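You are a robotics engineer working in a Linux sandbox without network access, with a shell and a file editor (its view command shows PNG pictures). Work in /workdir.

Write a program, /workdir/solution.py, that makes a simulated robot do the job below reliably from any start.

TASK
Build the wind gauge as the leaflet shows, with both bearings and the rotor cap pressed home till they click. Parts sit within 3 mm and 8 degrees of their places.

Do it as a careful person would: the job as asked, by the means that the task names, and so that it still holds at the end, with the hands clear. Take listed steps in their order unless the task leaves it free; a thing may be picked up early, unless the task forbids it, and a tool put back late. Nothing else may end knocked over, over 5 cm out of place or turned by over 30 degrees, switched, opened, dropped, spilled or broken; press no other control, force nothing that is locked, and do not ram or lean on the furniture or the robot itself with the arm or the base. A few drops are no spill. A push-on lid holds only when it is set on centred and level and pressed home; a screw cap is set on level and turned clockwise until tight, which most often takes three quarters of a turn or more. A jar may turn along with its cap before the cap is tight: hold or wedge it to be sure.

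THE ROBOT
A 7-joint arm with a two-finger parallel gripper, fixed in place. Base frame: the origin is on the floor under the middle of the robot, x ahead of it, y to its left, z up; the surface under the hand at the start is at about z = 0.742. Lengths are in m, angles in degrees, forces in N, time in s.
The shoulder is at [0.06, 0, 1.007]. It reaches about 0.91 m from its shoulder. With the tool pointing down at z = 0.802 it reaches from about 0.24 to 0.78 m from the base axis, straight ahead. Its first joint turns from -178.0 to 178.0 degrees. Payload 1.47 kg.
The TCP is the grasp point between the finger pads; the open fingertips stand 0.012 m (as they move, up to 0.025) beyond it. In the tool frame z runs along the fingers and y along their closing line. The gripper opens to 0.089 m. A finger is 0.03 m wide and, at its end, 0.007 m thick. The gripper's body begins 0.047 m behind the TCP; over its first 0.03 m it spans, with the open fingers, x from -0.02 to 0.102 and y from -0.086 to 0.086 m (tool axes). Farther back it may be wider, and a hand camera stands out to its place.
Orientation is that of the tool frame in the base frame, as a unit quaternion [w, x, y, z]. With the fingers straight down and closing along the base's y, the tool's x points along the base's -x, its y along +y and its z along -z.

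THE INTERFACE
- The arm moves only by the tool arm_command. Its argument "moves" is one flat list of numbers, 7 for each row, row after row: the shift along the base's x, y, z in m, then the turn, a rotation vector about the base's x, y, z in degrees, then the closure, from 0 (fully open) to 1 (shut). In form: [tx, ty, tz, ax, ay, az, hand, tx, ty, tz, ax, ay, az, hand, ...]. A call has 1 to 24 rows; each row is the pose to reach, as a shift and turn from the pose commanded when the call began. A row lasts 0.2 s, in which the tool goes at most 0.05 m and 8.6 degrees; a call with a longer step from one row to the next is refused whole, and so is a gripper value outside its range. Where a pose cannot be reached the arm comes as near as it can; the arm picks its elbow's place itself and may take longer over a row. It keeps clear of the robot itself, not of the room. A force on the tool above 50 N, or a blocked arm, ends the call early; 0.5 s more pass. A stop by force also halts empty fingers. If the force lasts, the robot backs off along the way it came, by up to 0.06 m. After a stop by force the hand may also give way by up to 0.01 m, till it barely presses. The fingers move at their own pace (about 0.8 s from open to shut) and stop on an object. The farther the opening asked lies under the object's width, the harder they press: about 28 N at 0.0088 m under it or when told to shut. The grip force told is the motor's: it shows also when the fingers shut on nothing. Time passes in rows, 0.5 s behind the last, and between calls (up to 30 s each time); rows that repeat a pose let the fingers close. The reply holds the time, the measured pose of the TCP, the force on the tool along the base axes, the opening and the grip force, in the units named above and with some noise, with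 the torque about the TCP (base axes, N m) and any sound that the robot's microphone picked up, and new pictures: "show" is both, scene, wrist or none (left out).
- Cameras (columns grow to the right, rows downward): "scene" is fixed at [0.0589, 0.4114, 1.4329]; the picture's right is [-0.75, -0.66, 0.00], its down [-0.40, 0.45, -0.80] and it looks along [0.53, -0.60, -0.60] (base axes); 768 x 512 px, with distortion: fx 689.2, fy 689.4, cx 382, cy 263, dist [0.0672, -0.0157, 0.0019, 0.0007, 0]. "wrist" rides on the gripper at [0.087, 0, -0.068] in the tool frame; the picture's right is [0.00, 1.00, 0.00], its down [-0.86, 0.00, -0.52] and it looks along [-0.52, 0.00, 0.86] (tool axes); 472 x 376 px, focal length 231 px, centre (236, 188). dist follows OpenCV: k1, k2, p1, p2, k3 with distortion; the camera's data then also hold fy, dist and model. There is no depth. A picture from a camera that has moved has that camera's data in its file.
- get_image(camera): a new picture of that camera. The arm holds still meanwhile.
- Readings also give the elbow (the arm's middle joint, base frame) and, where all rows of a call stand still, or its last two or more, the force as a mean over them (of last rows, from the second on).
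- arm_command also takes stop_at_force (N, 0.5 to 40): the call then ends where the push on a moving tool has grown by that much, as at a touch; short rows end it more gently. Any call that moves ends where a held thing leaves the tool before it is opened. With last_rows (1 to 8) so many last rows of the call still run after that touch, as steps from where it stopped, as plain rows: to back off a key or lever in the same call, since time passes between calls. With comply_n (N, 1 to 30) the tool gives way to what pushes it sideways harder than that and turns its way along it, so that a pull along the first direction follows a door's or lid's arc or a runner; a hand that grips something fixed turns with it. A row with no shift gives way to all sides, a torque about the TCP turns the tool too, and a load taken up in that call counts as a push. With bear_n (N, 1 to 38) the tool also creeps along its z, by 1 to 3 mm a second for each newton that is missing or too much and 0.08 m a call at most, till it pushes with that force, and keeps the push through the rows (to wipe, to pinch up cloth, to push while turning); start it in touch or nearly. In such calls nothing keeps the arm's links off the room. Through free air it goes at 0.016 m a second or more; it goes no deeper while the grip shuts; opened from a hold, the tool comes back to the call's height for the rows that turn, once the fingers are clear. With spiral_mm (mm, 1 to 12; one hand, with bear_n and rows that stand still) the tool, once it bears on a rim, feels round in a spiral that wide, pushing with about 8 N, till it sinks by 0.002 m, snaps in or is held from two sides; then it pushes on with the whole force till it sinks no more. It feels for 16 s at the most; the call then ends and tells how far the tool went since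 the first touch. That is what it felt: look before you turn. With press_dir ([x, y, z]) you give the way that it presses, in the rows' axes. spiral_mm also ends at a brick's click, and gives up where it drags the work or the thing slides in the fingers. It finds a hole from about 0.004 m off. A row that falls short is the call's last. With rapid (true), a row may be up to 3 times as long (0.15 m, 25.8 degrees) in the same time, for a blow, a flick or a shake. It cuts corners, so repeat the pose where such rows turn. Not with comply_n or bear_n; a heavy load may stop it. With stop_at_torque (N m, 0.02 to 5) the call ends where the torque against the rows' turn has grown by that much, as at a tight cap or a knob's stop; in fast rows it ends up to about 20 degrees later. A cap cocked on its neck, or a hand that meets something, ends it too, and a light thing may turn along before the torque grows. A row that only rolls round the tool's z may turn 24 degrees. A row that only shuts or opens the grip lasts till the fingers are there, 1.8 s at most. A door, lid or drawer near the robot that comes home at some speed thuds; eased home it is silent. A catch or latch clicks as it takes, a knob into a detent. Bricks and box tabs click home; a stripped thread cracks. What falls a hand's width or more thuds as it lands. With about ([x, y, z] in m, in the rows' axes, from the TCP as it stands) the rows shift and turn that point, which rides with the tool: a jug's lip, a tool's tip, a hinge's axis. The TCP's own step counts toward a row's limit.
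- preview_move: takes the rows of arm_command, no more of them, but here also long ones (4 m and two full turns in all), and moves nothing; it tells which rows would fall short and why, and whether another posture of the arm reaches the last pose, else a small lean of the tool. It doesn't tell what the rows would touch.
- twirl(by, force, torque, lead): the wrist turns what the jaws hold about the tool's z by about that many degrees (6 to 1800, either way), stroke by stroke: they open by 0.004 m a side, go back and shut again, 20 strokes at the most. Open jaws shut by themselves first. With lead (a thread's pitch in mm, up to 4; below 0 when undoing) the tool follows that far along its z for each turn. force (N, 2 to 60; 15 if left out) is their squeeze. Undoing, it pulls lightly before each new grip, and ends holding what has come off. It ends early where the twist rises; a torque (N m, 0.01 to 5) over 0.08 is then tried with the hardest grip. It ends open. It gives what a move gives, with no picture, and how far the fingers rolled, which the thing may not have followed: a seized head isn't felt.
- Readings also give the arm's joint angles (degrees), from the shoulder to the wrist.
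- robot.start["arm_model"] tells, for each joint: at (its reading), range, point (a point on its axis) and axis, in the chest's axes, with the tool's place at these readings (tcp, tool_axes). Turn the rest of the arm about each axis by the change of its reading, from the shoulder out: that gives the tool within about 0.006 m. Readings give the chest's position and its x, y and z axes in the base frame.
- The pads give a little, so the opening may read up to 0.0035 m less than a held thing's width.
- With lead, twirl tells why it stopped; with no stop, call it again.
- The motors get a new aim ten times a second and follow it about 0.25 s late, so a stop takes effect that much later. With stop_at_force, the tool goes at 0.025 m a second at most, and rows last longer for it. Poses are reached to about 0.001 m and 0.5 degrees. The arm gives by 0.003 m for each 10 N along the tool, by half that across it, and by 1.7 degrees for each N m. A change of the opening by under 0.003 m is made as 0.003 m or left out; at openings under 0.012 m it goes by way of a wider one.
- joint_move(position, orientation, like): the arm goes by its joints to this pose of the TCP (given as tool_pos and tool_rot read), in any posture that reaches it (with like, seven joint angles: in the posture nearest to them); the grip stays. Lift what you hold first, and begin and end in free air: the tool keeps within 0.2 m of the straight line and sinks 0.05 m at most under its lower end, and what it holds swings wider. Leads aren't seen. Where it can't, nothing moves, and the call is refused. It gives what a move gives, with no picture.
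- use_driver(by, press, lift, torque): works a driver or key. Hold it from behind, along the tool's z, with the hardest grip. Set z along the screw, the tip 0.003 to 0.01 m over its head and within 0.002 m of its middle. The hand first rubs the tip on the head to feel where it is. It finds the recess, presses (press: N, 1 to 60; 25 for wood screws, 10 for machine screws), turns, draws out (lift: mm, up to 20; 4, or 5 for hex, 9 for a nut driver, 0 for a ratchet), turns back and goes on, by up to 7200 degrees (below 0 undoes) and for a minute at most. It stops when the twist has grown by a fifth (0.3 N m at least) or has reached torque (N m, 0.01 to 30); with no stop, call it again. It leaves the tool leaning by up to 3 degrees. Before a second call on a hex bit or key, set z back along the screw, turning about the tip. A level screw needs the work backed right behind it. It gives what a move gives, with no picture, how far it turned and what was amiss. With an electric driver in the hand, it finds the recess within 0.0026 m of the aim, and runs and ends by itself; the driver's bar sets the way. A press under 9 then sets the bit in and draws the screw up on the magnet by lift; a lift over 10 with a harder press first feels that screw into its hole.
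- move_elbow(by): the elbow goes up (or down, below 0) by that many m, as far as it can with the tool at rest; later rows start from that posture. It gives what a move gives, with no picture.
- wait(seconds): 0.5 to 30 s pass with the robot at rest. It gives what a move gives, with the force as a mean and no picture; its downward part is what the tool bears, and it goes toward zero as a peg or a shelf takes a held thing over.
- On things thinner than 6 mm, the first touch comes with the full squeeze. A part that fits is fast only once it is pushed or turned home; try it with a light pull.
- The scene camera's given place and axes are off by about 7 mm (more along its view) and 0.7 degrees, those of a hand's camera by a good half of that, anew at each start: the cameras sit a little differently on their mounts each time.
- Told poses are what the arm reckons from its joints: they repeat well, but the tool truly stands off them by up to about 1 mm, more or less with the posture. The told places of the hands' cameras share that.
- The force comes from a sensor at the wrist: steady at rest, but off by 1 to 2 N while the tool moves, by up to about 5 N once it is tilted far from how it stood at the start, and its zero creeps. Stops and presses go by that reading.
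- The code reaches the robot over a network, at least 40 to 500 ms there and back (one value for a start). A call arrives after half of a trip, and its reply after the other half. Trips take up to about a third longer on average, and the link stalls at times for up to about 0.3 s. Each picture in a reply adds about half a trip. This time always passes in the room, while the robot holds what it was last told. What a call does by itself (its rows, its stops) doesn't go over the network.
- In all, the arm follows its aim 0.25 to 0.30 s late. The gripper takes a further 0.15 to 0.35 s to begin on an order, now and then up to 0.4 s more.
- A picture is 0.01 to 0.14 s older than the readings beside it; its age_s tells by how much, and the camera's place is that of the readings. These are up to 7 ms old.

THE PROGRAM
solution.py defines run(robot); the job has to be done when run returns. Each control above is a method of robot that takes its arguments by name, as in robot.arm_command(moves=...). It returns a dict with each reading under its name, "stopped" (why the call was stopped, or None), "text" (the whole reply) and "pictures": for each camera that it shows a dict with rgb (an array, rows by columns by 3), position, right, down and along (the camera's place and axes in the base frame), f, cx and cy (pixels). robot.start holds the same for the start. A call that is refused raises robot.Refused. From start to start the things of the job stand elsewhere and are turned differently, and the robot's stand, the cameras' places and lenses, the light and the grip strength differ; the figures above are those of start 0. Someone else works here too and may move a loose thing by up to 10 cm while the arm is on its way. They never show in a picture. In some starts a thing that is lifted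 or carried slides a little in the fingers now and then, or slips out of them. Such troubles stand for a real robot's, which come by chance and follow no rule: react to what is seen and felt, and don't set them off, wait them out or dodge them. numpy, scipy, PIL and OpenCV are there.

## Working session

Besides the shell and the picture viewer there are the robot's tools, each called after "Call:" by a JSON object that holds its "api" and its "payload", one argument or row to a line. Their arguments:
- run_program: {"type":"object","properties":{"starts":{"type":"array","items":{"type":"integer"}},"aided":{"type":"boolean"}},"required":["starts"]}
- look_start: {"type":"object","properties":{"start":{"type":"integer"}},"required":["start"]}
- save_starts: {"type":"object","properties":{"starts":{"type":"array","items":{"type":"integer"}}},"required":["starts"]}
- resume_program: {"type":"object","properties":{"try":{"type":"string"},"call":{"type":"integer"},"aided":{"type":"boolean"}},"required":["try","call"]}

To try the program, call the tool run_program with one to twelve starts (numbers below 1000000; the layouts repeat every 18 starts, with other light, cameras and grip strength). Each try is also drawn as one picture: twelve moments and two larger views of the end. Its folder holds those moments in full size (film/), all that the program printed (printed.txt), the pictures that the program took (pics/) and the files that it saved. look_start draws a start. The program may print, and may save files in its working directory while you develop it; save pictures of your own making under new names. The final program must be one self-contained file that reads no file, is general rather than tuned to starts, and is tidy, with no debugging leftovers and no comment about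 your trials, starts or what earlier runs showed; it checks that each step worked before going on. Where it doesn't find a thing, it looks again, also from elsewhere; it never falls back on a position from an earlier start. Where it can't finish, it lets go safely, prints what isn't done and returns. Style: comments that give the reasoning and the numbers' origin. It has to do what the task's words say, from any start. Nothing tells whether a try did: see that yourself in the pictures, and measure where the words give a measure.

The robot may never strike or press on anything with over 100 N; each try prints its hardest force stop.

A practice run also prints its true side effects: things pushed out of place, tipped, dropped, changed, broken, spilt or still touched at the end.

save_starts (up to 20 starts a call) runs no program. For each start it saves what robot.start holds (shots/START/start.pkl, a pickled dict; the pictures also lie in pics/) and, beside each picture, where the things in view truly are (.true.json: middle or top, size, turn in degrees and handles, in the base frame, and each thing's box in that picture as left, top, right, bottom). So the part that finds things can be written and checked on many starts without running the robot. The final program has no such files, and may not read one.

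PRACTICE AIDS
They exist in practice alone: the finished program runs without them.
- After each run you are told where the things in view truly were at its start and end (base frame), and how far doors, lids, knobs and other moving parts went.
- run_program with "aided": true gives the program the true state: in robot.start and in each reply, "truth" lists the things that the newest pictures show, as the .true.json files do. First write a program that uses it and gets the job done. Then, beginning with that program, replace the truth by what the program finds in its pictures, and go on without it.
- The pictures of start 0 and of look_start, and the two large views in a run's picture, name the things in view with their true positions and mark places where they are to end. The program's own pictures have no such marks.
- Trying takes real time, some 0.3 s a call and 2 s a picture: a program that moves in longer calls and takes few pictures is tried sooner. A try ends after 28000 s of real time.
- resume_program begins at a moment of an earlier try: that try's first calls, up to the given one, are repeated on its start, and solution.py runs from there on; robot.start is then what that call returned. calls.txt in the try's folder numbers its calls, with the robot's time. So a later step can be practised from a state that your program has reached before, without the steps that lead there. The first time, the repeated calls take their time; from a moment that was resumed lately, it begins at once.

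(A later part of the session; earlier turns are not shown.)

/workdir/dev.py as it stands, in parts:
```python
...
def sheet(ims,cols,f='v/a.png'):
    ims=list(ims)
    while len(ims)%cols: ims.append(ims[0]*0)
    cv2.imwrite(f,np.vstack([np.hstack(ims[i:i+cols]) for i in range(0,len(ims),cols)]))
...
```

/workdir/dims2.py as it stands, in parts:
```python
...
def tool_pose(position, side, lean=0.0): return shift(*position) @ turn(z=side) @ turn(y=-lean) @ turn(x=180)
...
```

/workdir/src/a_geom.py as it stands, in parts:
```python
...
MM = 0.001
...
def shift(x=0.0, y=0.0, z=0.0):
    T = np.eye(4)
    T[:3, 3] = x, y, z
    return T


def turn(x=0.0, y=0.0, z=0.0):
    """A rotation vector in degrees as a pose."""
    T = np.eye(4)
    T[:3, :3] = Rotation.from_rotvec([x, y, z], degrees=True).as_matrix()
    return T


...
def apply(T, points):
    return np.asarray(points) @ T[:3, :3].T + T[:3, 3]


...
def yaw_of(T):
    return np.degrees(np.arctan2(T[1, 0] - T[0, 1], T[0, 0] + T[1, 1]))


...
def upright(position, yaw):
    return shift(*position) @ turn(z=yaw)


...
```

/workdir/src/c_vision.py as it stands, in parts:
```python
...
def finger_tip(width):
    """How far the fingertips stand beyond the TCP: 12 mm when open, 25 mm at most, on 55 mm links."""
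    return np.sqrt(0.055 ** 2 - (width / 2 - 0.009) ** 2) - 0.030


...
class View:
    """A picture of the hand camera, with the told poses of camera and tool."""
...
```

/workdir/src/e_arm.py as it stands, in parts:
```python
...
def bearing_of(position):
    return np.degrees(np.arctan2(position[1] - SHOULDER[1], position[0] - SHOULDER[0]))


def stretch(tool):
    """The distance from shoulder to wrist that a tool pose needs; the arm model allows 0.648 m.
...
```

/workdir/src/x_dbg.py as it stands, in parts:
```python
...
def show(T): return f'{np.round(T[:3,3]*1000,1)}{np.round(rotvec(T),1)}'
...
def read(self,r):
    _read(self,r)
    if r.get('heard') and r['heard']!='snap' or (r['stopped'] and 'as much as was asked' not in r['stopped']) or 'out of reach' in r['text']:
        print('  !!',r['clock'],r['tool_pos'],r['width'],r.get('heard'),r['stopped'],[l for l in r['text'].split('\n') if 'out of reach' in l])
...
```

```bash
cd /workdir && cat mont.py crop.py kin.py; cat runs/009_start13/printed.txt | grep -v '^$' | cut -c1-260; ls runs/009_start13 runs/009_start13/pics | head -30
```

```text
import sys,cv2,numpy as np,glob,os
# usage: mont.py rundir cols scale rot ids...
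d,cols,sc,rot=sys.argv[1],int(sys.argv[2]),float(sys.argv[3]),int(sys.argv[4])
ids=sys.argv[5:]
fs=[f'{d}/pics/{int(i):03d}_wrist.png' for i in ids] if ids else sorted(glob.glob(d+'/pics/*wrist.png'))
ims=[]
for f in fs:
    im=cv2.imread(f)
    if rot: im=im[::-1,::-1]
    im=(255*(im/255.)**float(os.environ.get('G',1))).astype(np.uint8)
    im=cv2.resize(im,None,fx=sc,fy=sc,interpolation=cv2.INTER_CUBIC if sc>1 else cv2.INTER_AREA)
    cv2.putText(im,os.path.basename(f)[:3],(5,20),0,0.7,(0,255,0),2); ims.append(im)
while len(ims)%cols: ims.append(ims[0]*0)
cv2.imwrite('v/a.png',np.vstack([np.hstack(ims[i:i+cols]) for i in range(0,len(ims),cols)]))
import sys,cv2,numpy as np,os
# crop.py scale cols file:x:y:w:h ...
sc=float(sys.argv[1]); cols=int(sys.argv[2]); ims=[]
for a in sys.argv[3:]:
    f,x,y,w,h=a.split(':'); x,y,w,h=map(int,(x,y,w,h))
    im=cv2.imread(f)[y:y+h,x:x+w]; im=(255*(im/255.)**float(os.environ.get('G',0.6))).astype(np.uint8)
    ims.append(cv2.resize(im,None,fx=sc,fy=sc,interpolation=cv2.INTER_CUBIC))
while len(ims)%cols: ims.append(ims[0]*0)
cv2.imwrite('v/a.png',np.vstack([np.hstack(ims[i:i+cols]) for i in range(0,len(ims),cols)]))
class Kin:
    def __init__(s,start):
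        m=start['arm_model']; c=np.array(start['chest position']); A=np.array(start['chest axes']).T
        s.at=np.array(m['at']); s.range=np.array(m['range'])
        s.pt=np.array(m['point'])@A.T+c; s.ax=np.array(m['axis'])@A.T
        s.ax/=np.linalg.norm(s.ax,axis=1)[:,None]
        s.tcp=A@m['tcp']+c; s.R=Rot.from_matrix(A@np.array(m['tool_axes']).T).as_matrix()
    def fk(s,q):
        R=np.eye(3); t=np.zeros(3); P=[];X=[]
        Rs=Rot.from_rotvec(s.ax*np.radians(q-s.at)[:,None]).as_matrix()
        for i in range(7):
            P.append(R@s.pt[i]+t); X.append(R@s.ax[i])
            t=t+R@(s.pt[i]-Rs[i]@s.pt[i]); R=R@Rs[i]
        return R@s.tcp+t,R@s.R,np.array(P),np.array(X)
    def ik(s,p,R,q0,it=80,minj4=12):
        q=np.array(q0,float); lo=s.range[:,0].copy(); hi=s.range[:,1].copy(); lo[3]=minj4
        for _ in range(it):
            pp,RR,P,X=s.fk(q)
            e=np.r_[p-pp,0.3*Rot.from_matrix(R@RR.T).as_rotvec()]
            if np.linalg.norm(e)<1e-4: break
            J=np.vstack([np.cross(X,pp-P).T,0.3*X.T])
            dq=J.T@np.linalg.solve(J@J.T+1e-4*np.eye(6),e)
            dq*=min(1,0.3/np.abs(dq).max())
            q=np.clip(q+np.degrees(dq),lo,hi)
        return q,np.linalg.norm(e)
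mount [ 1.8 -1.3 -6.6][ 0.  0. -0.] stand [700.4  69.7 749.1][ -0.   -0.  -75.4] 0.8302888870239258
== rotor bearing 43.5
  found [ 651.7 -190.2  753.5][  0.   0. -82.] 0.99
     T [0.652, -0.19, 0.761] -82.0 0 err [-0.3 -0.2 -0.5] 0.0
  grasp 64.18236950771711 0 0.546
  hover [ 651.8 -190.1  753.4][  0.   0. -82.] 0.94
     T [0.652, -0.19, 0.761] -82.0 0 err [-0.2 -0.1 -0.6] 0.0
  at 0.94
     T [0.652, -0.19, 0.761] -82.0 0 err [-0.2 -0.1 -0.6] 0.0
  held [ 0.1 -0.4 -0. ][ 0.1 -0.1 -0. ] 0.98 0.0299 par [700.   69.4 748.8][ -0.   -0.  -75.5] 0.8
     T [0.673, 0.176, 0.869] -48.0 0 err [-0.5 -0.4 -0.3] 0.0
  held [-0.  -0.3  0.1][ 0.2 -0.1 -0. ] 0.98 0.0299 par [699.7  69.4 748.4][ -0.   -0.  -75.5] 0.82
     T [0.672, 0.176, 0.853] -48.0 0 err [-0.   0.  -0.5] 0.0
  in  . . . [0.2 0.1 3. ]F[1.2 0.2 0.9] [0.1 0.1 0.9]F[0.8 0.5 1.1] [0.2 0.1 0.9]F[0.3 0.4 2.5] [0.3 0.2 0.9]F[-0.1  0.4  4.3]
  press  [-0. -0.  2.] [0. 0. 5.] [-1. -0.  9.] [-2. -1. 13.] [-1. -1. 16.] [-3. -1. 20.] [-2. -0. 22.] ['snap'] [ 0.2  0.1 -2.5]
  result [0.1 0.8 0.3][ 1.2 -0.5 27.5] 0.95
     T [0.673, 0.176, 0.844] -48.0 0 err [-0.   0.3  0.2] 0.2
== vane bearing 129.6
  found [ 662.6 -264.4  754.1][  0.   0. -82.] 0.98
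     T [0.663, -0.264, 0.761] -82.0 0 err [-0.4 -0.4  0.1] 0.0
  grasp 58.30898516866131 0 0.583
  hover [ 663.1 -264.4  754. ][  0.  -0. -82.] 0.94
     T [0.663, -0.264, 0.761] -82.0 0 err [ 0.1 -0.4 -0. ] 0.0
  at 0.98
     T [0.663, -0.264, 0.761] -82.0 0 err [ 0.1 -0.4 -0. ] 0.0
  held [-0.1 -0.2 -0.1][ 0.2 -0.1 -0. ] 0.96 0.0295 par [700.3  69.9 748.9][ -0.   -0.  -75.4] 0.78
     T [0.727, -0.037, 0.868] -61.0 0 err [0.8 0.4 0.3] -0.7
  held [-0.2 -0.3 -0.2][ 0.3 -0.1  0. ] 0.98 0.0295 par [700.2  70.  748.8][ -0.   -0.  -75.4] 0.8
     T [0.728, -0.036, 0.852] -61.0 0 err [ 0.   0.2 -0.1] -0.7
  in  . . . [ 0.1 -0.1  3. ]F[ 0.8 -0.6  1.5] [0.2 0.  1.1]F[ 0.8 -0.6  1. ] [ 1.1 -0.2  1.1]F[-0.3 -0.4  2.4] [ 1.1 -0.3  1.1]F[-0.9 -0.2  3.8]
  press  [-0.  0.  1.] [1. 0. 4.] [0. 0. 7.] [-3.  0. 11.] [-3.  0. 14.] [-3.  1. 17.] [-1.  1. 19.] ['snap'] [-0.7  1.2 -3.2]
  result [0.4 0.4 0.3][ 0.4 -0.7 13.7] 0.97
     T [0.728, -0.037, 0.844] -61.0 0 err [0.5 0.2 0.2] -0.6
== hub 219.8
  found [631.3 433.9 801.7][  0.2  -0.5 -75.4] 0.82
     T [0.631, 0.434, 0.789] -75.0 0 err [ 0.4 -0.2  0.2] -0.4
  grasp 112.564849173553 3 0.629
  hover [631.2 434.3 801.6][  0.3  -0.4 -75.3] 0.82
     T [0.631, 0.434, 0.789] -75.0 0 err [0.3 0.3 0.1] -0.3
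  at 0.77
     T [0.631, 0.434, 0.789] -75.0 0 err [0.3 0.3 0.1] -0.3
  held [ 0.1 -0.1 -0.4][-0.   0.1  0.1] 0.76 0.0479 par [700.2  69.6 749.2][ -0.   -0.  -75.4] 0.81
     T [0.672, 0.177, 0.901] -75.0 0 err [ 0.  -0.2  0.2] -0.2
  held [ 0.2 -0.3 -0.3][-0.2  0.1  0.2] 0.7 0.0479 par [700.2  69.6 749.3][ -0.   -0.  -75.4] 0.81
     T [0.672, 0.177, 0.886] -75.0 0 err [ 0.  -0.3 -0.8] -0.2
  in  . . . . . . . . . . . . [ 0.6 -0.5 -0.6]F[-0.1 -0.2  2.2] [ 0.6 -0.5 -0.6]F[-0.8 -0.4  4.3]
  result [ 0.4  0.1 -0.7][-0.5  0.1  0. ] 0.86
     T [0.673, 0.176, 0.856] -75.0 0 err [-0.4 -0.2 -0.4] -0.3
== first scoop 297.8
  found [524.2 349.3 769.4][ -0.2   0.1 -75.3] 0.79
     T [0.541, 0.317, 0.775] -75.0 0 err [-0.4 -0.6 -0.6] -0.3
  grasp 180 0 0.5
  hover [523.8 349.5 769.4][ -0.2   0.1 -75.3] 0.85
     T [0.541, 0.317, 0.775] -75.0 0 err [-0.8 -0.4 -0.6] -0.3
  at 0.61
     T [0.541, 0.317, 0.775] -75.0 0 err [-0.8 -0.4 -0.6] -0.3
  held [ 1.   0.1 -0. ][-0.2  0.1  0.3] 0.9 0.0119 par [672.7 175.6 868.2][ -0.4   0.2 -75.2] 0.82
     T [0.693, 0.129, 0.905] -75.0 1 err [ 0.1 -0.1 -0.1] -0.1
  held [ 1.2 -0.  -0.1][-0.1  0.2  0.2] 0.77 0.0119 par [672.7 175.7 868.2][  0.1  -0.  -75.1] 0.83
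     T [0.693, 0.13, 0.889] -75.0 1 err [-0.3 -0.3 -0.2] -0.2
  in  . . . . . . . [-0.2 -0.2 -0.1]F[0.5 0.2 1.2] [ 0.  -0.3 -0.2]F[-0.1 -0.3  3.4]
  result [0.9 0.  0.2][-0.3  3.7  0.1] 0.84
     T [0.692, 0.128, 0.87] -77.0 6 err [-0.4 -0.2 -0.7] 0.4
== second scoop 370.5
  found [596.8 368.1 769.5][ -0.7  -0.  -75.3] 0.81
     T [0.613, 0.336, 0.775] -75.0 0 err [ 0.2 -0.7 -0.3] -0.3
  grasp 180 0 0.571
  hover [596.4 368.1 769.5][ -0.1   0.2 -75. ] 0.82
     T [0.613, 0.336, 0.775] -75.0 0 err [-0.  -0.7 -0.6] 0.0
  at 0.56
     T [0.613, 0.336, 0.775] -75.0 0 err [-0.  -0.7 -0.6] 0.0
  held [ 0.1 -0.2  0. ][-0.  -0.   0.1] 0.84 0.0119 par [672.4 175.4 868.2][  1.3   1.2 -77.1] 0.84
     T [0.624, 0.181, 0.906] 164.0 2 err [-0.6  0.4 -0.3] -0.4
  held [ 0.1 -0.2  0. ][0.  0.  0.2] 0.49 0.0119 par [672.6 175.3 868.1][  1.3   1.3 -77.2] 0.8
     T [0.623, 0.182, 0.89] 163.0 2 err [-0.5  0.4 -0.8] 0.2
  in  . . . [ 0.4  0.1 10.8]F[-0.5  0.3  1.9] [ 0.3  0.3 10.9]F[-1.1  0.4  3.7] [ 0.3  0.3 10.8]F[-1.1  0.4  3.6] [ 0.2  0.5 10.7]F[-1.2  0.2  3.8] . . . [-0.6  0.9  0.2]F[-0.4 -0.2  1.4] [-0.5  1.1  0.2]F[-1.1 -0.3  3.6]
  result [0.8 0.4 0.2][0.1 4.8 0.1] 0.82
     T [0.622, 0.184, 0.871] 162.0 5 err [-0.7 -0.5 -1. ] -0.1
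== third scoop 448.1
  found [669.2 387.1 769.1][ -0.7  -0.1 -75.2] 0.76
     T [0.686, 0.354, 0.775] -75.0 0 err [-0.4  0.2 -0.7] -0.2
  grasp 180 6 0.634
  hover [669.1 387.5 769.1][  0.1  -0.9 -75.3] 0.87
     T [0.686, 0.354, 0.775] -75.0 0 err [-0.6  0.7 -0.4] -0.3
  at 0.66
     T [0.686, 0.354, 0.775] -75.0 0 err [-0.6  0.7 -0.4] -0.3
  held [ 0.1 -0.3  0.1][ 0.1 -0.2  0.5] 0.79 0.0119 par [672.1 175.2 868.1][  2.5   0.1 -78.5] 0.64
     T [0.703, 0.214, 0.907] 42.0 2 err [-0.1 -0.1 -0.5] 0.5
  held [ 0.1 -0.3  0.2][ 0.1 -0.2  0.6] 0.7 0.0119 par [672.  175.3 868.1][  2.6  -0.3 -78.8] 0.67
     T [0.703, 0.213, 0.891] 41.0 2 err [-0.3 -0.1  0. ] 0.5
  in  . . . . . . . . [ 0.1 -0.4 -0. ]F[1.1 0.8 1.7] [ 0.2 -0.3 -0.1]F[0.5 0.7 3.8]
  result [0.6 0.2 0.3][1.8 4.2 1. ] 0.81
     T [0.705, 0.215, 0.872] 42.0 4 err [ 0.1 -0.2 -0.3] -0.4
== cap 534.5
  found [534.3 408.7 752.5][  0.   0. -75.] 0.89
     T [0.535, 0.409, 0.762] -75.0 0 err [-0.7 -0.3 -1.5] 0.0
  grasp 115.75203978090411 0 0.55
  hover [534.1 408.7 752.5][  0.   0. -75.] 0.84
     T [0.535, 0.409, 0.762] -75.0 0 err [-0.9 -0.3 -1.5] 0.0
  at 0.41
     T [0.535, 0.41, 0.762] -76.0 0 err [-0.9 -1.3 -1.5] 1.0
  held [-0.2  0.9 -0. ][0. 0. 0.] 0.96 0.0295 par [672.6 176.1 868.1][ -0.3  -0.6 -78.5] 0.76
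     T [0.673, 0.176, 0.916] -93.0 1 err [-1.4  0.1 -1.4] -6.6
  held [-0.4  0.8  0. ][0.1 0.  0. ] 0.98 0.0295 par [672.4 176.2 868. ][  0.1  -0.6 -77.2] 0.73
     T [0.673, 0.177, 0.9] -93.0 0 err [-1.   0.3 -1.2] -6.6
  in  . . . . . . . [-0.9 -0.  -0.8]F[-0.3 -0.2  2. ] [-0.8 -0.  -0.8]F[-0.6 -0.3  4. ]
  press  [-1. -1.  3.] [-1. -1.  6.] [-2. -0. 10.] [-2. -1. 13.] [-2. -1. 17.] [-3. -1. 20.] [-2. -1. 22.] ['snap'] [-1.6 -0.1 -2.1]
  result [-0.   0.2 -0.8][  1.4  -0.3 -22.4] 0.89
     T [0.673, 0.176, 0.887] -92.0 0 err [-0.2  0.2 -0.1] -7.7
== vane 620.5
  found [ 800.1 -203.3  784.5][  0.4   1.5 -81.7] 0.88
     T [0.8, -0.206, 0.782] -82.0 2 err [ 0.4  0.3 -1.2] 0.3
  grasp 0 42 0.639
  hover [ 799.9 -203.7  784.6][  0.6   1.9 -81.6] 0.94
     T [0.8, -0.206, 0.782] -82.0 2 err [ 0.2 -0.1 -1.1] 0.4
  at 0.83
     T [0.8, -0.206, 0.782] -82.0 2 err [ 0.2 -0.1 -1.1] 0.4
  held [ 0.3  0.1 -0.2][ 0.   0.6 -0.1] 0.93 0.023 par [699.7  69.2 749.3][ -0.  -0. -75.] 0.74
     T [0.728, -0.038, 0.895] -75.0 1 err [-0.2 -0.7 -1.3] -0.1
  held [ 0.2  0.  -0.4][ 0.   0.7 -0. ] 0.95 0.023 par [701.6  69.9 749.3][ -0.   -0.  -75.8] 0.82
     T [0.728, -0.039, 0.879] -75.0 1 err [ 0.  -0.3 -0.8] 0.2
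  in  . . . . . . . . . . . . [ 0.3 -0.5 -1.3]F[-0.6  0.3  2.5] [ 0.3 -0.4 -1.3]F[-1.   0.2  4.6]
  result [ 0.3  1.1 -0.9][ 2.4 -0.7 -0. ] 0.79
     T [0.729, -0.039, 0.849] -75.0 0 err [ 1.   0.2 -1.1] -0.4
== fin 701.5
  found [ 722.2 -189.3  765.4][ -0.   -0.1 -81.9] 0.89
     T [0.724, -0.2, 0.789] -82.0 0 err [-0.4  0.9 -0.6] 0.1
  grasp 180 -12 0.597
  hover [ 722.4 -189.3  765.4][  0.4  -0.2 -81.4] 0.99
     T [0.724, -0.2, 0.789] -82.0 0 err [-0.3  0.7 -0.6] 0.6
  at 0.76
     T [0.724, -0.2, 0.789] -82.0 0 err [-0.3  0.7 -0.6] 0.6
  held [0.6 0.1 0.1][0.2 0.  0.2] 0.98 0.0029 par [728.5 -36.7 851.2][ -0.   -0.4 -75.4] 0.88
     T [0.744, -0.106, 0.923] -75.0 2 err [-0.3 -0.  -0.2] -0.1
  held [0.9 0.2 0.1][0.4 0.1 0.1] 0.92 0.0029 par [728.5 -37.  850.9][ -0.7  -0.  -75.5] 0.78
     T [0.746, -0.106, 0.907] -75.0 1 err [-0.1 -0.2 -0.9] -0.3
  in  . . . . [0.4 0.2 7.3]F[ 0.5 -1.   1.6] [ 0.6 -0.4  6.6]F[ 0.7 -1.4  2.9] . . . . [ 0.8 -0.7 -1.1]F[ 0.2 -0.9  3. ] [ 1.1 -0.8 -1.5]F[-0.2 -0.8  4.1]
  result [-0.2  0.2  0.8][ 1.2 -0.1 -0.1] 0.91
     T [0.747, -0.109, 0.89] -75.0 3 err [0.1 0.7 0.3] -0.5
runs/009_start13:
calls.txt
film
film.png
log.pkl
pics
printed.txt
solution.py

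runs/009_start13/pics:
000_scene.json
000_scene.png
000_wrist.json
000_wrist.png
002_wrist.json
002_wrist.png
005_wrist.json
005_wrist.png
007_wrist.json
007_wrist.png
010_wrist.json
010_wrist.png
014_wrist.json
014_wrist.png
016_wrist.json
016_wrist.png
022_wrist.json
022_wrist.png
025_wrist.json
025_wrist.png
```

```bash
cd /workdir && python3 -c "
import pickle
for s in (13,7,17):
    L,m=pickle.load(open(f'runs/009_start{s}/log.pkl','rb'))
    print(s,len(L))
L,m=pickle.load(open('runs/009_start13/log.pkl','rb'))
for i,l in enumerate(L): print(i+1,l['tag'],round(l['width'],3),end=' | ')
print(L[0]['truth'])
"
```

```text
13 90
7 75
17 68
1 survey<build 0.089 | 2 survey<build 0.089 | 3 survey<build 0.089 | 4 look_at<calibrate 0.089 | 5 look_at<calibrate 0.089 | 6 look_at<calibrate 0.089 | 7 look_at<calibrate 0.089 | 8 look_at<calibrate 0.089 | 9 look_at<calibrate 0.089 | 10 look_at<find 0.089 | 11 look_at<find 0.089 | 12 look_at<find 0.089 | 13 pick<do 0.054 | 14 pick<do 0.054 | 15 line_up<do 0.03 | 16 line_up<do 0.03 | 17 look_at<do 0.089 | 18 look_at<do 0.089 | 19 look_at<find 0.089 | 20 look_at<find 0.089 | 21 look_at<find 0.089 | 22 pick<do 0.054 | 23 pick<do 0.054 | 24 line_up<do 0.029 | 25 line_up<do 0.029 | 26 look_at<do 0.089 | 27 look_at<do 0.089 | 28 look_at<find 0.089 | 29 look_at<find 0.089 | 30 look_at<find 0.089 | 31 pick<do 0.072 | 32 pick<do 0.072 | 33 line_up<do 0.048 | 34 line_up<do 0.048 | 35 look_at<do 0.089 | 36 look_at<do 0.089 | 37 look_at<find 0.089 | 38 look_at<find 0.089 | 39 look_at<find 0.089 | 40 pick<do 0.036 | 41 pick<do 0.036 | 42 line_up<do 0.012 | 43 line_up<do 0.012 | 44 look_at<do 0.089 | 45 look_at<do 0.089 | 46 look_at<find 0.089 | 47 look_at<find 0.089 | 48 look_at<find 0.089 | 49 pick<do 0.036 | 50 pick<do 0.036 | 51 line_up<do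 0.012 | 52 line_up<do 0.012 | 53 look_at<do 0.089 | 54 look_at<do 0.089 | 55 look_at<find 0.089 | 56 look_at<find 0.089 | 57 look_at<find 0.089 | 58 pick<do 0.036 | 59 pick<do 0.036 | 60 line_up<do 0.012 | 61 line_up<do 0.012 | 62 look_at<do 0.089 | 63 look_at<do 0.089 | 64 look_at<find 0.089 | 65 look_at<find 0.089 | 66 look_at<find 0.089 | 67 pick<do 0.054 | 68 pick<do 0.054 | 69 line_up<do 0.029 | 70 line_up<do 0.029 | 71 look_at<do 0.089 | 72 look_at<do 0.089 | 73 look_at<find 0.089 | 74 look_at<find 0.089 | 75 look_at<find 0.089 | 76 pick<do 0.049 | 77 pick<do 0.049 | 78 line_up<do 0.023 | 79 line_up<do 0.023 | 80 look_at<do 0.089 | 81 look_at<do 0.089 | 82 look_at<find 0.089 | 83 look_at<find 0.089 | 84 look_at<find 0.089 | 85 pick<do 0.027 | 86 pick<do 0.027 | 87 line_up<do 0.003 | 88 line_up<do 0.003 | 89 look_at<do 0.089 | 90 look_at<do 0.089 | [{'name': 'wind gauge arm', 'centre': [0.701, 0.07, 0.796], 'size': [0.26, 0.11, 0.092], 'yaw': -75.0, 'tilt': 0, 'foot_top_z': [0.75, 0.842]}, {'name': 'rotor hub', 'centre': [0.631, 0.434, 0.789], 'size': [0.048, 0.047, 0.062], 'yaw': -75.0, 'tilt': 0, 'foot_top_z': [0.758, 0.82]}, {'name': 'wind scoop', 'centre': [0.686, 0.354, 0.775], 'size': [0.082, 0.027, 0.042], 'yaw': -75.0, 'tilt': 0, 'foot_top_z': [0.754, 0.796]}, {'name': 'wind scoop', 'centre': [0.613, 0.335, 0.775], 'size': [0.082, 0.027, 0.042], 'yaw': -75.0, 'tilt': 0, 'foot_top_z': [0.754, 0.796]}, {'name': 'wind scoop', 'centre': [0.541, 0.316, 0.775], 'size': [0.082, 0.027, 0.042], 'yaw': -75.0, 'tilt': 0, 'foot_top_z': [0.754, 0.796]}, {'name': 'wind vane', 'centre': [0.8, -0.206, 0.782], 'size': [0.161, 0.024, 0.048], 'yaw': -82.0, 'tilt': 2, 'foot_top_z': [0.756, 0.807]}, {'name': 'tail fin', 'centre': [0.724, -0.2, 0.789], 'size': [0.06, 0.003, 0.065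], 'yaw': -82.0, 'tilt': 0, 'foot_top_z': [0.757, 0.822]}, {'name': 'sealed bearing', 'centre': [0.652, -0.19, 0.761], 'size': [0.03, 0.03, 0.014], 'yaw': -82.0, 'tilt': 0, 'foot_top_z': [0.754, 0.768]}, {'name': 'sealed bearing', 'centre': [0.663, -0.264, 0.761], 'size': [0.03, 0.03, 0.014], 'yaw': -82.0, 'tilt': 0, 'foot_top_z': [0.754, 0.768]}, {'name': 'rotor cap', 'centre': [0.535, 0.409, 0.762], 'size': [0.03, 0.03, 0.016], 'yaw': -75.0, 'tilt': 0, 'foot_top_z': [0.754, 0.77]}, {'name': 'rotor parts tray', 'centre': [0.601, 0.354, 0.767], 'size': [0.22, 0.25, 0.034], 'yaw': -75.0, 'tilt': 0, 'foot_top_z': [0.75, 0.784]}, {'name': 'teal t-shirt', 'centre': [0.853, 0.466, 0.789], 'corners': [[0.851, 0.362, 0.759], [0.966, 0.429, 0.763], [0.869, 0.558, 0.764], [0.731, 0.504, 0.758]], 'top_z': 0.881, 'own_corners': [[0.774, 0.451, 0.755], [0.843, 0.487, 0.755], [0.894, 0.375, 0.755], [0.776, 0.522, 0.757]], 'lies_open': 0.17, 'neck': [0.955, 0.438, 0.755]}, {'name': 'washing basket', 'centre': [0.847, 0.454, 0.795], 'size': [0.296, 0.226, 0.09], 'yaw': -75.0, 'tilt': 0, 'foot_top_z': [0.75, 0.84]}]
```

```bash
cd /workdir && cat >> dev.py <<'EOF'
def loadrun(run):
    """Views of a try that saved log.pkl: list of View with .log, and the mount."""
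    L,m=pickle.load(open(f'{run}/log.pkl','rb'))[:2]
    fs=sorted(glob.glob(f'{run}/pics/*_wrist.json'),key=lambda f:int(os.path.basename(f).split('_')[0]))[1:]
    vs=[]
    for l,f in zip(L,fs):
        n=int(os.path.basename(f).split('_')[0])
        p=json.load(open(f)); p['rgb']=cv2.imread(f[:-4]+'png')[...,::-1].copy()
        v=View({'pictures':{'wrist':p},'tool':l['tool'],'width':l['width']}); v.n=n; v.log=l
        assert np.linalg.norm(v.camera[:3,3]-l['cam'])<1e-3,(f,l['tag'])
        vs.append(v)
    return vs,m
def plain(v,sc=1,g=0.8,rot=True):
    im=(255*(v.rgb[...,::-1]/255.)**g).astype(np.uint8)
    if rot: im=im[::-1,::-1]
    im=cv2.resize(im,None,fx=sc,fy=sc,interpolation=cv2.INTER_CUBIC)
    cv2.putText(im,str(v.n),(5,20),0,0.6,(0,255,255),2); return im
EOF
python3 -c "
exec(open('dev.py').read())
ims=[]
for s in (13,7,17):
    vs,m=loadrun(f'runs/009_start{s}')
    ims+=[plain(vs[i]) for i in (0,1,2,9)]
sheet(ims,4)
"
```

```text
(no output)
```

View /workdir/v/a.png

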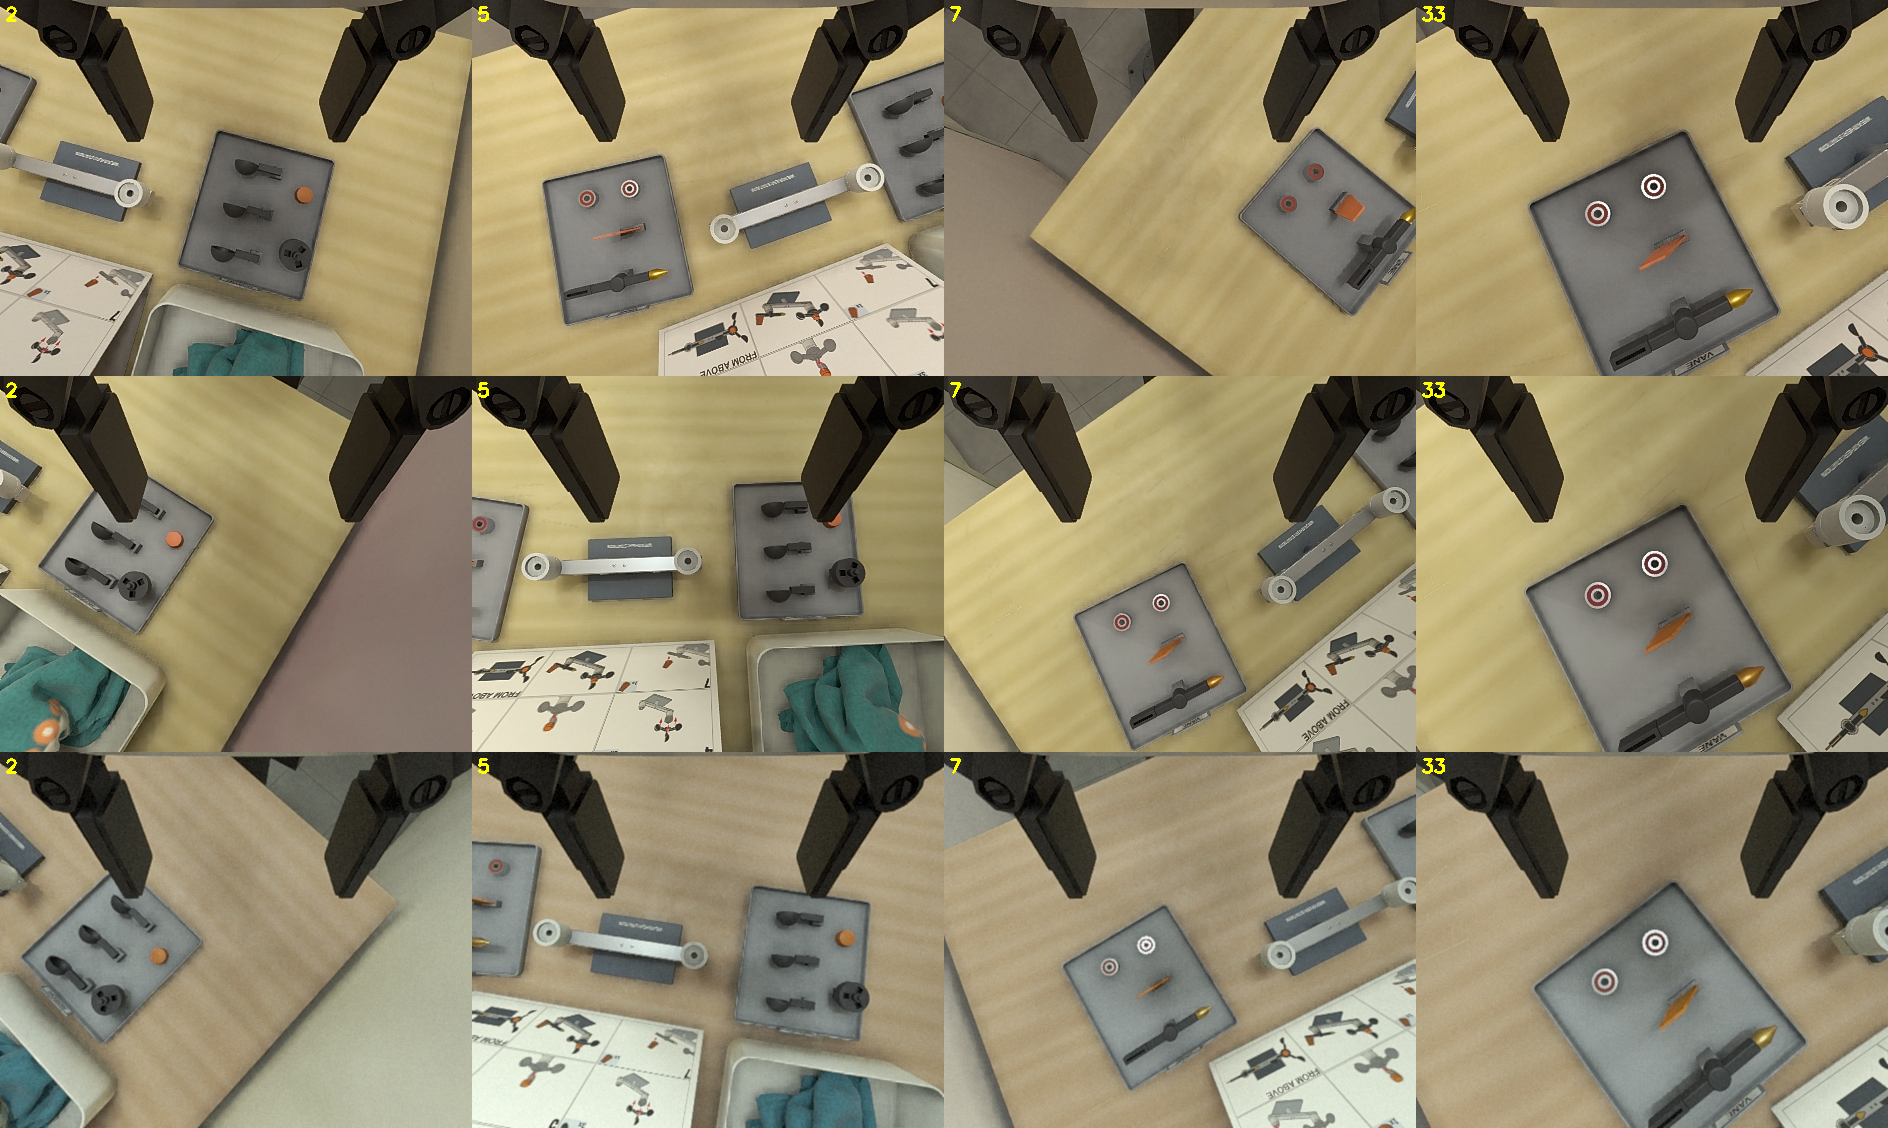

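```bash
cd /workdir && ls shots/7 shots/7/pics && cat > reach.py <<'EOF'
exec(open('dev.py').read()); exec(open('src/e_arm.py').read())
MID=dict(bearing=[0,0,.007],hub=[0,0,-.0125],scoop=[.036,.0075,.005],cap=[0,0,.008],vane=[.0025,0,-.0036],fin=[.01,0,.023],arm=[0,0,.046])
def layout(s):
    T={}
    for f in glob.glob(f'shots/{s}/pics/*.true.json'):
        d=json.load(open(f)); d=d if isinstance(d,list) else d.get('things',d)
        for t in d: T.setdefault(t['name'],{})[tuple(t.get('centre',[0]))]=t
    return {k:list(v.values()) for k,v in T.items()}
if __name__=='__main__':
  for s in range(18):
    L=layout(s)
    print(s,[(k[-12:],len(v)) for k,v in L.items() if any(k.endswith(n) for n in list(MID)+['tray'])])
EOF
python3 reach.py
```

```text
shots/7:
pics
start.pkl

shots/7/pics:
000_scene.json
000_scene.png
000_scene.true.json
000_wrist.json
000_wrist.png
000_wrist.true.json
0 [('nd gauge arm', 1), ('rotor hub', 1), ('wind scoop', 3), ('wind vane', 1), ('tail fin', 1), ('aled bearing', 2), ('rotor cap', 1), ('e parts tray', 1)]
1 [('nd gauge arm', 1), ('rotor hub', 1), ('wind scoop', 3), ('wind vane', 1), ('tail fin', 1), ('aled bearing', 2), ('rotor cap', 1)]
2 [('nd gauge arm', 1), ('rotor hub', 1), ('wind scoop', 3), ('wind vane', 1), ('tail fin', 1), ('aled bearing', 2), ('rotor cap', 1), ('e parts tray', 1)]
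3 [('nd gauge arm', 1), ('rotor hub', 1), ('wind scoop', 3), ('wind vane', 1), ('tail fin', 1), ('aled bearing', 2), ('rotor cap', 1), ('r parts tray', 1)]
4 [('nd gauge arm', 1), ('rotor hub', 1), ('wind scoop', 3), ('wind vane', 1), ('tail fin', 1), ('aled bearing', 2), ('rotor cap', 1)]
5 [('nd gauge arm', 1), ('rotor hub', 1), ('wind scoop', 3), ('wind vane', 1), ('tail fin', 1), ('aled bearing', 2), ('rotor cap', 1), ('r parts tray', 1)]
6 [('nd gauge arm', 1), ('rotor hub', 1), ('wind scoop', 3), ('wind vane', 1), ('tail fin', 1), ('aled bearing', 2), ('rotor cap', 1), ('e parts tray', 1)]
7 [('nd gauge arm', 1), ('rotor hub', 1), ('wind scoop', 3), ('wind vane', 1), ('tail fin', 1), ('aled bearing', 2), ('rotor cap', 1), ('e parts tray', 1)]
8 [('nd gauge arm', 1), ('rotor hub', 1), ('wind scoop', 3), ('wind vane', 1), ('tail fin', 1), ('aled bearing', 2), ('rotor cap', 1), ('e parts tray', 1)]
9 [('nd gauge arm', 1), ('rotor hub', 1), ('wind scoop', 3), ('wind vane', 1), ('tail fin', 1), ('aled bearing', 2), ('rotor cap', 1)]
10 [('nd gauge arm', 1), ('rotor hub', 1), ('wind scoop', 3), ('wind vane', 1), ('tail fin', 1), ('aled bearing', 2), ('rotor cap', 1)]
11 [('nd gauge arm', 1), ('rotor hub', 1), ('wind scoop', 3), ('wind vane', 1), ('tail fin', 1), ('aled bearing', 2), ('rotor cap', 1), ('e parts tray', 1)]
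12 [('nd gauge arm', 1), ('rotor hub', 1), ('wind scoop', 3), ('wind vane', 1), ('tail fin', 1), ('aled bearing', 2), ('rotor cap', 1)]
13 [('nd gauge arm', 1), ('rotor hub', 1), ('wind scoop', 3), ('wind vane', 1), ('tail fin', 1), ('aled bearing', 2), ('rotor cap', 1)]
14 [('nd gauge arm', 1), ('rotor hub', 1), ('wind scoop', 3), ('wind vane', 1), ('tail fin', 1), ('aled bearing', 2), ('rotor cap', 1)]
15 [('nd gauge arm', 1), ('rotor hub', 1), ('wind scoop', 3), ('wind vane', 1), ('tail fin', 1), ('aled bearing', 2), ('rotor cap', 1), ('e parts tray', 1)]
16 [('nd gauge arm', 1), ('rotor hub', 1), ('wind scoop', 3), ('wind vane', 1), ('tail fin', 1), ('aled bearing', 2), ('rotor cap', 1), ('e parts tray', 1)]
17 [('nd gauge arm', 1), ('rotor hub', 1), ('wind scoop', 3), ('wind vane', 1), ('tail fin', 1), ('aled bearing', 2), ('rotor cap', 1), ('r parts tray', 1)]
```

```bash
cd /workdir && cat > t.py <<'EOF'
__name__='x'
exec(open('reach.py').read())
def tp(t,n): return upright(t['centre'],t['yaw'])@shift(*-np.array(MID[n]))
for s in range(18):
    L=layout(s); get=lambda n:[tp(t,n) for k,v in L.items() if k.endswith(n) for t in v]
    V=get('vane')[0]; S=get('arm')[0]
    out=f'{s:2d} vane d={np.hypot(V[0,3]-.06,V[1,3]):.3f} rel={bearing_of(V[:3,3])-yaw_of(V):.0f} '
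    for side,lean in ((0,0),(0,30),(0,45),(12,45),(18,45),(18,55)):
        g=tool_pose([0,0,.0015+.012*np.sin(np.radians(lean))],side,lean)@shift(z=-finger_tip(.024))
        out+=f' {stretch(V@g):.3f}'
    for n,pin,w in (('fin',[.012,0,.01],.003),('scoop',[.017,0,.0018],.012)):
        P=max(get(n),key=lambda P:np.hypot(P[0,3]-.06,P[1,3]))
        out+=f' | {n} rel={bearing_of(P[:3,3])-yaw_of(P):.0f} '+' '.join(f'{stretch(P@tool_pose(pin,180,l)@shift(z=-finger_tip(w))):.3f}' for l in (-30,0,30))
    H=get('hub')[0]; out+=f' | hub d={np.hypot(H[0,3]-.06,H[1,3]):.3f}'
    print(out)
EOF
python3 t.py
```

```text
 0 vane d=0.749 rel=50  0.674 0.597 0.573 0.545 0.534 0.521 | fin rel=48 0.528 0.609 0.713 | scoop rel=105 0.640 0.593 0.573 | hub d=0.666
 1 vane d=0.731 rel=52  0.656 0.582 0.560 0.531 0.520 0.507 | fin rel=50 0.513 0.590 0.690 | scoop rel=109 0.665 0.612 0.584 | hub d=0.688
 2 vane d=0.752 rel=64  0.677 0.628 0.615 0.581 0.565 0.555 | fin rel=63 0.553 0.604 0.680 | scoop rel=111 0.666 0.606 0.572 | hub d=0.686
 3 vane d=0.778 rel=59  0.703 0.643 0.626 0.594 0.580 0.568 | fin rel=58 0.569 0.632 0.719 | scoop rel=104 0.635 0.591 0.574 | hub d=0.662
 4 vane d=0.724 rel=68  0.649 0.608 0.601 0.564 0.548 0.540 | fin rel=67 0.533 0.575 0.642 | scoop rel=113 0.713 0.650 0.611 | hub d=0.734
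 5 vane d=0.768 rel=66  0.693 0.649 0.638 0.602 0.586 0.576 | fin rel=66 0.574 0.620 0.690 | scoop rel=108 0.699 0.648 0.622 | hub d=0.724
 6 vane d=0.729 rel=69  0.654 0.616 0.609 0.572 0.556 0.548 | fin rel=69 0.540 0.579 0.644 | scoop rel=114 0.704 0.638 0.597 | hub d=0.724
 7 vane d=0.815 rel=64  0.740 0.690 0.677 0.643 0.628 0.617 | fin rel=63 0.616 0.668 0.743 | scoop rel=103 0.631 0.590 0.577 | hub d=0.660
 8 vane d=0.755 rel=65  0.681 0.634 0.622 0.587 0.571 0.561 | fin rel=65 0.561 0.607 0.678 | scoop rel=111 0.700 0.643 0.610 | hub d=0.723
 9 vane d=0.795 rel=56  0.720 0.653 0.633 0.603 0.590 0.577 | fin rel=54 0.581 0.651 0.745 | scoop rel=101 0.633 0.598 0.590 | hub d=0.666
10 vane d=0.705 rel=76  0.630 0.608 0.608 0.569 0.551 0.546 | fin rel=76 0.532 0.553 0.603 | scoop rel=119 0.729 0.654 0.603 | hub d=0.744
11 vane d=0.726 rel=57  0.651 0.588 0.570 0.538 0.525 0.513 | fin rel=55 0.515 0.581 0.673 | scoop rel=111 0.663 0.605 0.573 | hub d=0.684
12 vane d=0.684 rel=54  0.610 0.541 0.522 0.491 0.479 0.467 | fin rel=52 0.469 0.542 0.640 | scoop rel=116 0.736 0.666 0.620 | hub d=0.752
13 vane d=0.767 rel=67  0.693 0.649 0.638 0.602 0.586 0.576 | fin rel=66 0.573 0.620 0.689 | scoop rel=107 0.692 0.642 0.616 | hub d=0.717
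14 vane d=0.802 rel=72  0.727 0.696 0.691 0.653 0.636 0.628 | fin rel=74 0.623 0.652 0.704 | scoop rel=106 0.683 0.636 0.615 | hub d=0.709
15 vane d=0.753 rel=56  0.678 0.612 0.593 0.562 0.549 0.537 | fin rel=54 0.540 0.609 0.702 | scoop rel=109 0.686 0.633 0.605 | hub d=0.710
16 vane d=0.712 rel=64  0.638 0.589 0.578 0.542 0.527 0.517 | fin rel=63 0.515 0.565 0.641 | scoop rel=119 0.752 0.677 0.625 | hub d=0.767
17 vane d=0.746 rel=56  0.671 0.606 0.588 0.556 0.544 0.531 | fin rel=56 0.536 0.602 0.692 | scoop rel=113 0.707 0.645 0.608 | hub d=0.727
```

Call:
{"api": "save_starts", "payload": {
  "starts": [25,32,50,68,34,52]
}}

```text
shots/25: start.pkl, pics/000_scene.true.json, pics/000_wrist.true.json
shots/32: start.pkl, pics/000_scene.true.json, pics/000_wrist.true.json
shots/50: start.pkl, pics/000_scene.true.json, pics/000_wrist.true.json
shots/68: start.pkl, pics/000_scene.true.json, pics/000_wrist.true.json
shots/34: start.pkl, pics/000_scene.true.json, pics/000_wrist.true.json
shots/52: start.pkl, pics/000_scene.true.json, pics/000_wrist.true.json
```

```bash
cd /workdir && cat > t.py <<'EOF'
__name__='x'
exec(open('reach.py').read())
def tp(t,n): return upright(t['centre'],t['yaw'])@shift(*-np.array(MID[n]))
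for s in (7,25,14,32,50,68,16,34,52):
    L=layout(s); get=lambda n:[tp(t,n) for k,v in L.items() if k.endswith(n) for t in v]
    if not get('vane'): continue
    V=get('vane')[0]; S=get('arm')[0]
    out=f'{s:2d} {show(V)} {show(S)} '
    for side,lean,fw in ((17,45,10),(17,50,12),(19,45,10),(25,45,10),(25,36,7),(30,30,5)):
        g=tool_pose(apply(turn(z=side),[fw*MM,0,.0015+.015*np.sin(np.radians(lean))]),side,lean)@shift(z=-finger_tip(.024))
        out+=f' {stretch(V@g):.3f}/{stretch(shift(z=.035)@V@g):.3f}'
    print(out)
EOF
python3 t.py
```

```text
 7 [ 682.6  -526.57  766.6 ] [  -0.   -0. -104.] [ 653. -196.  731.] [ -0.  -0. -93.]  0.636/0.634 0.631/0.628 0.631/0.629 0.620/0.617 0.635/0.633 0.641/0.640
25 [ 690.6  -326.57  783.6 ] [  -0.   -0. -104.] [661.   4. 748.] [ -0.  -0. -93.]  0.564/0.563 0.561/0.560 0.558/0.558 0.543/0.541 0.554/0.554 0.555/0.556
14 [ 686.9  -499.67  775.6 ] [  -0.   -0. -111.] [ 687. -177.  740.] [ -0.  -0. -95.]  0.643/0.641 0.639/0.637 0.637/0.636 0.623/0.621 0.636/0.636 0.639/0.639
32 [ 686.9  -499.67  770.6 ] [  -0.   -0. -111.] [ 687. -177.  735.] [ -0.  -0. -95.]  0.643/0.641 0.639/0.637 0.638/0.636 0.623/0.621 0.636/0.636 0.639/0.639
50 [ 686.9  -500.67  772.6 ] [  -0.   -0. -111.] [ 687. -178.  737.] [ -0.  -0. -95.]  0.643/0.642 0.639/0.637 0.638/0.637 0.624/0.622 0.637/0.636 0.639/0.640
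68 [ 686.9  -500.67  775.6 ] [  -0.   -0. -111.] [ 687. -178.  740.] [ -0.  -0. -95.]  0.643/0.642 0.639/0.637 0.638/0.636 0.623/0.622 0.636/0.636 0.639/0.640
16 [ 757.4  -143.57  781.6 ] [  0.   0. -76.] [661. 148. 746.] [  0.   0. -81.]  0.534/0.533 0.529/0.527 0.530/0.528 0.517/0.515 0.532/0.532 0.538/0.539
34 [ 757.4  -143.57  770.6 ] [  0.   0. -76.] [661. 148. 735.] [  0.   0. -81.]  0.535/0.533 0.531/0.528 0.531/0.528 0.518/0.516 0.533/0.532 0.538/0.538
52 [ 757.4  -143.57  770.6 ] [  0.   0. -76.] [661. 148. 735.] [  0.   0. -81.]  0.535/0.533 0.531/0.528 0.531/0.528 0.518/0.516 0.533/0.532 0.538/0.538
```

Call:
{"api": "save_starts", "payload": {
  "starts": [100,101,102,103,104,105,106,107,108,109,110,111,112,113,114,115,116,117,118,119]
}}

```text
shots/100: start.pkl, pics/000_scene.true.json, pics/000_wrist.true.json
shots/101: start.pkl, pics/000_scene.true.json, pics/000_wrist.true.json
shots/102: start.pkl, pics/000_scene.true.json, pics/000_wrist.true.json
shots/103: start.pkl, pics/000_scene.true.json, pics/000_wrist.true.json
shots/104: start.pkl, pics/000_scene.true.json, pics/000_wrist.true.json
shots/105: start.pkl, pics/000_scene.true.json, pics/000_wrist.true.json
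shots/106: start.pkl, pics/000_scene.true.json, pics/000_wrist.true.json
shots/107: start.pkl, pics/000_scene.true.json, pics/000_wrist.true.json
shots/108: start.pkl, pics/000_scene.true.json, pics/000_wrist.true.json
shots/109: start.pkl, pics/000_scene.true.json, pics/000_wrist.true.json
shots/110: start.pkl, pics/000_scene.true.json, pics/000_wrist.true.json
shots/111: start.pkl, pics/000_scene.true.json, pics/000_wrist.true.json
shots/112: start.pkl, pics/000_scene.true.json, pics/000_wrist.true.json
shots/113: start.pkl, pics/000_scene.true.json, pics/000_wrist.true.json
shots/114: start.pkl, pics/000_scene.true.json, pics/000_wrist.true.json
shots/115: start.pkl, pics/000_scene.true.json, pics/000_wrist.true.json
shots/116: start.pkl, pics/000_scene.true.json, pics/000_wrist.true.json
shots/117: start.pkl, pics/000_scene.true.json, pics/000_wrist.true.json
shots/118: start.pkl, pics/000_scene.true.json, pics/000_wrist.true.json
shots/119: start.pkl, pics/000_scene.true.json, pics/000_wrist.true.json
```

Call:
{"api": "save_starts", "payload": {
  "starts": [120,121,122,123,124,125,126,127,128,129,130,131,132,133,134,135,136,137,138,139]
}}

```text
shots/120: start.pkl, pics/000_scene.true.json, pics/000_wrist.true.json
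shots/121: start.pkl, pics/000_scene.true.json, pics/000_wrist.true.json
shots/122: start.pkl, pics/000_scene.true.json, pics/000_wrist.true.json
shots/123: start.pkl, pics/000_scene.true.json, pics/000_wrist.true.json
shots/124: start.pkl, pics/000_scene.true.json, pics/000_wrist.true.json
shots/125: start.pkl, pics/000_scene.true.json, pics/000_wrist.true.json
shots/126: start.pkl, pics/000_scene.true.json, pics/000_wrist.true.json
shots/127: start.pkl, pics/000_scene.true.json, pics/000_wrist.true.json
shots/128: start.pkl, pics/000_scene.true.json, pics/000_wrist.true.json
shots/129: start.pkl, pics/000_scene.true.json, pics/000_wrist.true.json
shots/130: start.pkl, pics/000_scene.true.json, pics/000_wrist.true.json
shots/131: start.pkl, pics/000_scene.true.json, pics/000_wrist.true.json
shots/132: start.pkl, pics/000_scene.true.json, pics/000_wrist.true.json
shots/133: start.pkl, pics/000_scene.true.json, pics/000_wrist.true.json
shots/134: start.pkl, pics/000_scene.true.json, pics/000_wrist.true.json
shots/135: start.pkl, pics/000_scene.true.json, pics/000_wrist.true.json
shots/136: start.pkl, pics/000_scene.true.json, pics/000_wrist.true.json
shots/137: start.pkl, pics/000_scene.true.json, pics/000_wrist.true.json
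shots/138: start.pkl, pics/000_scene.true.json, pics/000_wrist.true.json
shots/139: start.pkl, pics/000_scene.true.json, pics/000_wrist.true.json
```

Call:
{"api": "save_starts", "payload": {
  "starts": [140,141,142,143,144,145,146,147,148,149,150,151,152,153,154,155,156,157,158,159]
}}

```text
shots/140: start.pkl, pics/000_scene.true.json, pics/000_wrist.true.json
shots/141: start.pkl, pics/000_scene.true.json, pics/000_wrist.true.json
shots/142: start.pkl, pics/000_scene.true.json, pics/000_wrist.true.json
shots/143: start.pkl, pics/000_scene.true.json, pics/000_wrist.true.json
shots/144: start.pkl, pics/000_scene.true.json, pics/000_wrist.true.json
shots/145: start.pkl, pics/000_scene.true.json, pics/000_wrist.true.json
shots/146: start.pkl, pics/000_scene.true.json, pics/000_wrist.true.json
shots/147: start.pkl, pics/000_scene.true.json, pics/000_wrist.true.json
shots/148: start.pkl, pics/000_scene.true.json, pics/000_wrist.true.json
shots/149: start.pkl, pics/000_scene.true.json, pics/000_wrist.true.json
shots/150: start.pkl, pics/000_scene.true.json, pics/000_wrist.true.json
shots/151: start.pkl, pics/000_scene.true.json, pics/000_wrist.true.json
shots/152: start.pkl, pics/000_scene.true.json, pics/000_wrist.true.json
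shots/153: start.pkl, pics/000_scene.true.json, pics/000_wrist.true.json
shots/154: start.pkl, pics/000_scene.true.json, pics/000_wrist.true.json
shots/155: start.pkl, pics/000_scene.true.json, pics/000_wrist.true.json
shots/156: start.pkl, pics/000_scene.true.json, pics/000_wrist.true.json
shots/157: start.pkl, pics/000_scene.true.json, pics/000_wrist.true.json
shots/158: start.pkl, pics/000_scene.true.json, pics/000_wrist.true.json
shots/159: start.pkl, pics/000_scene.true.json, pics/000_wrist.true.json
```

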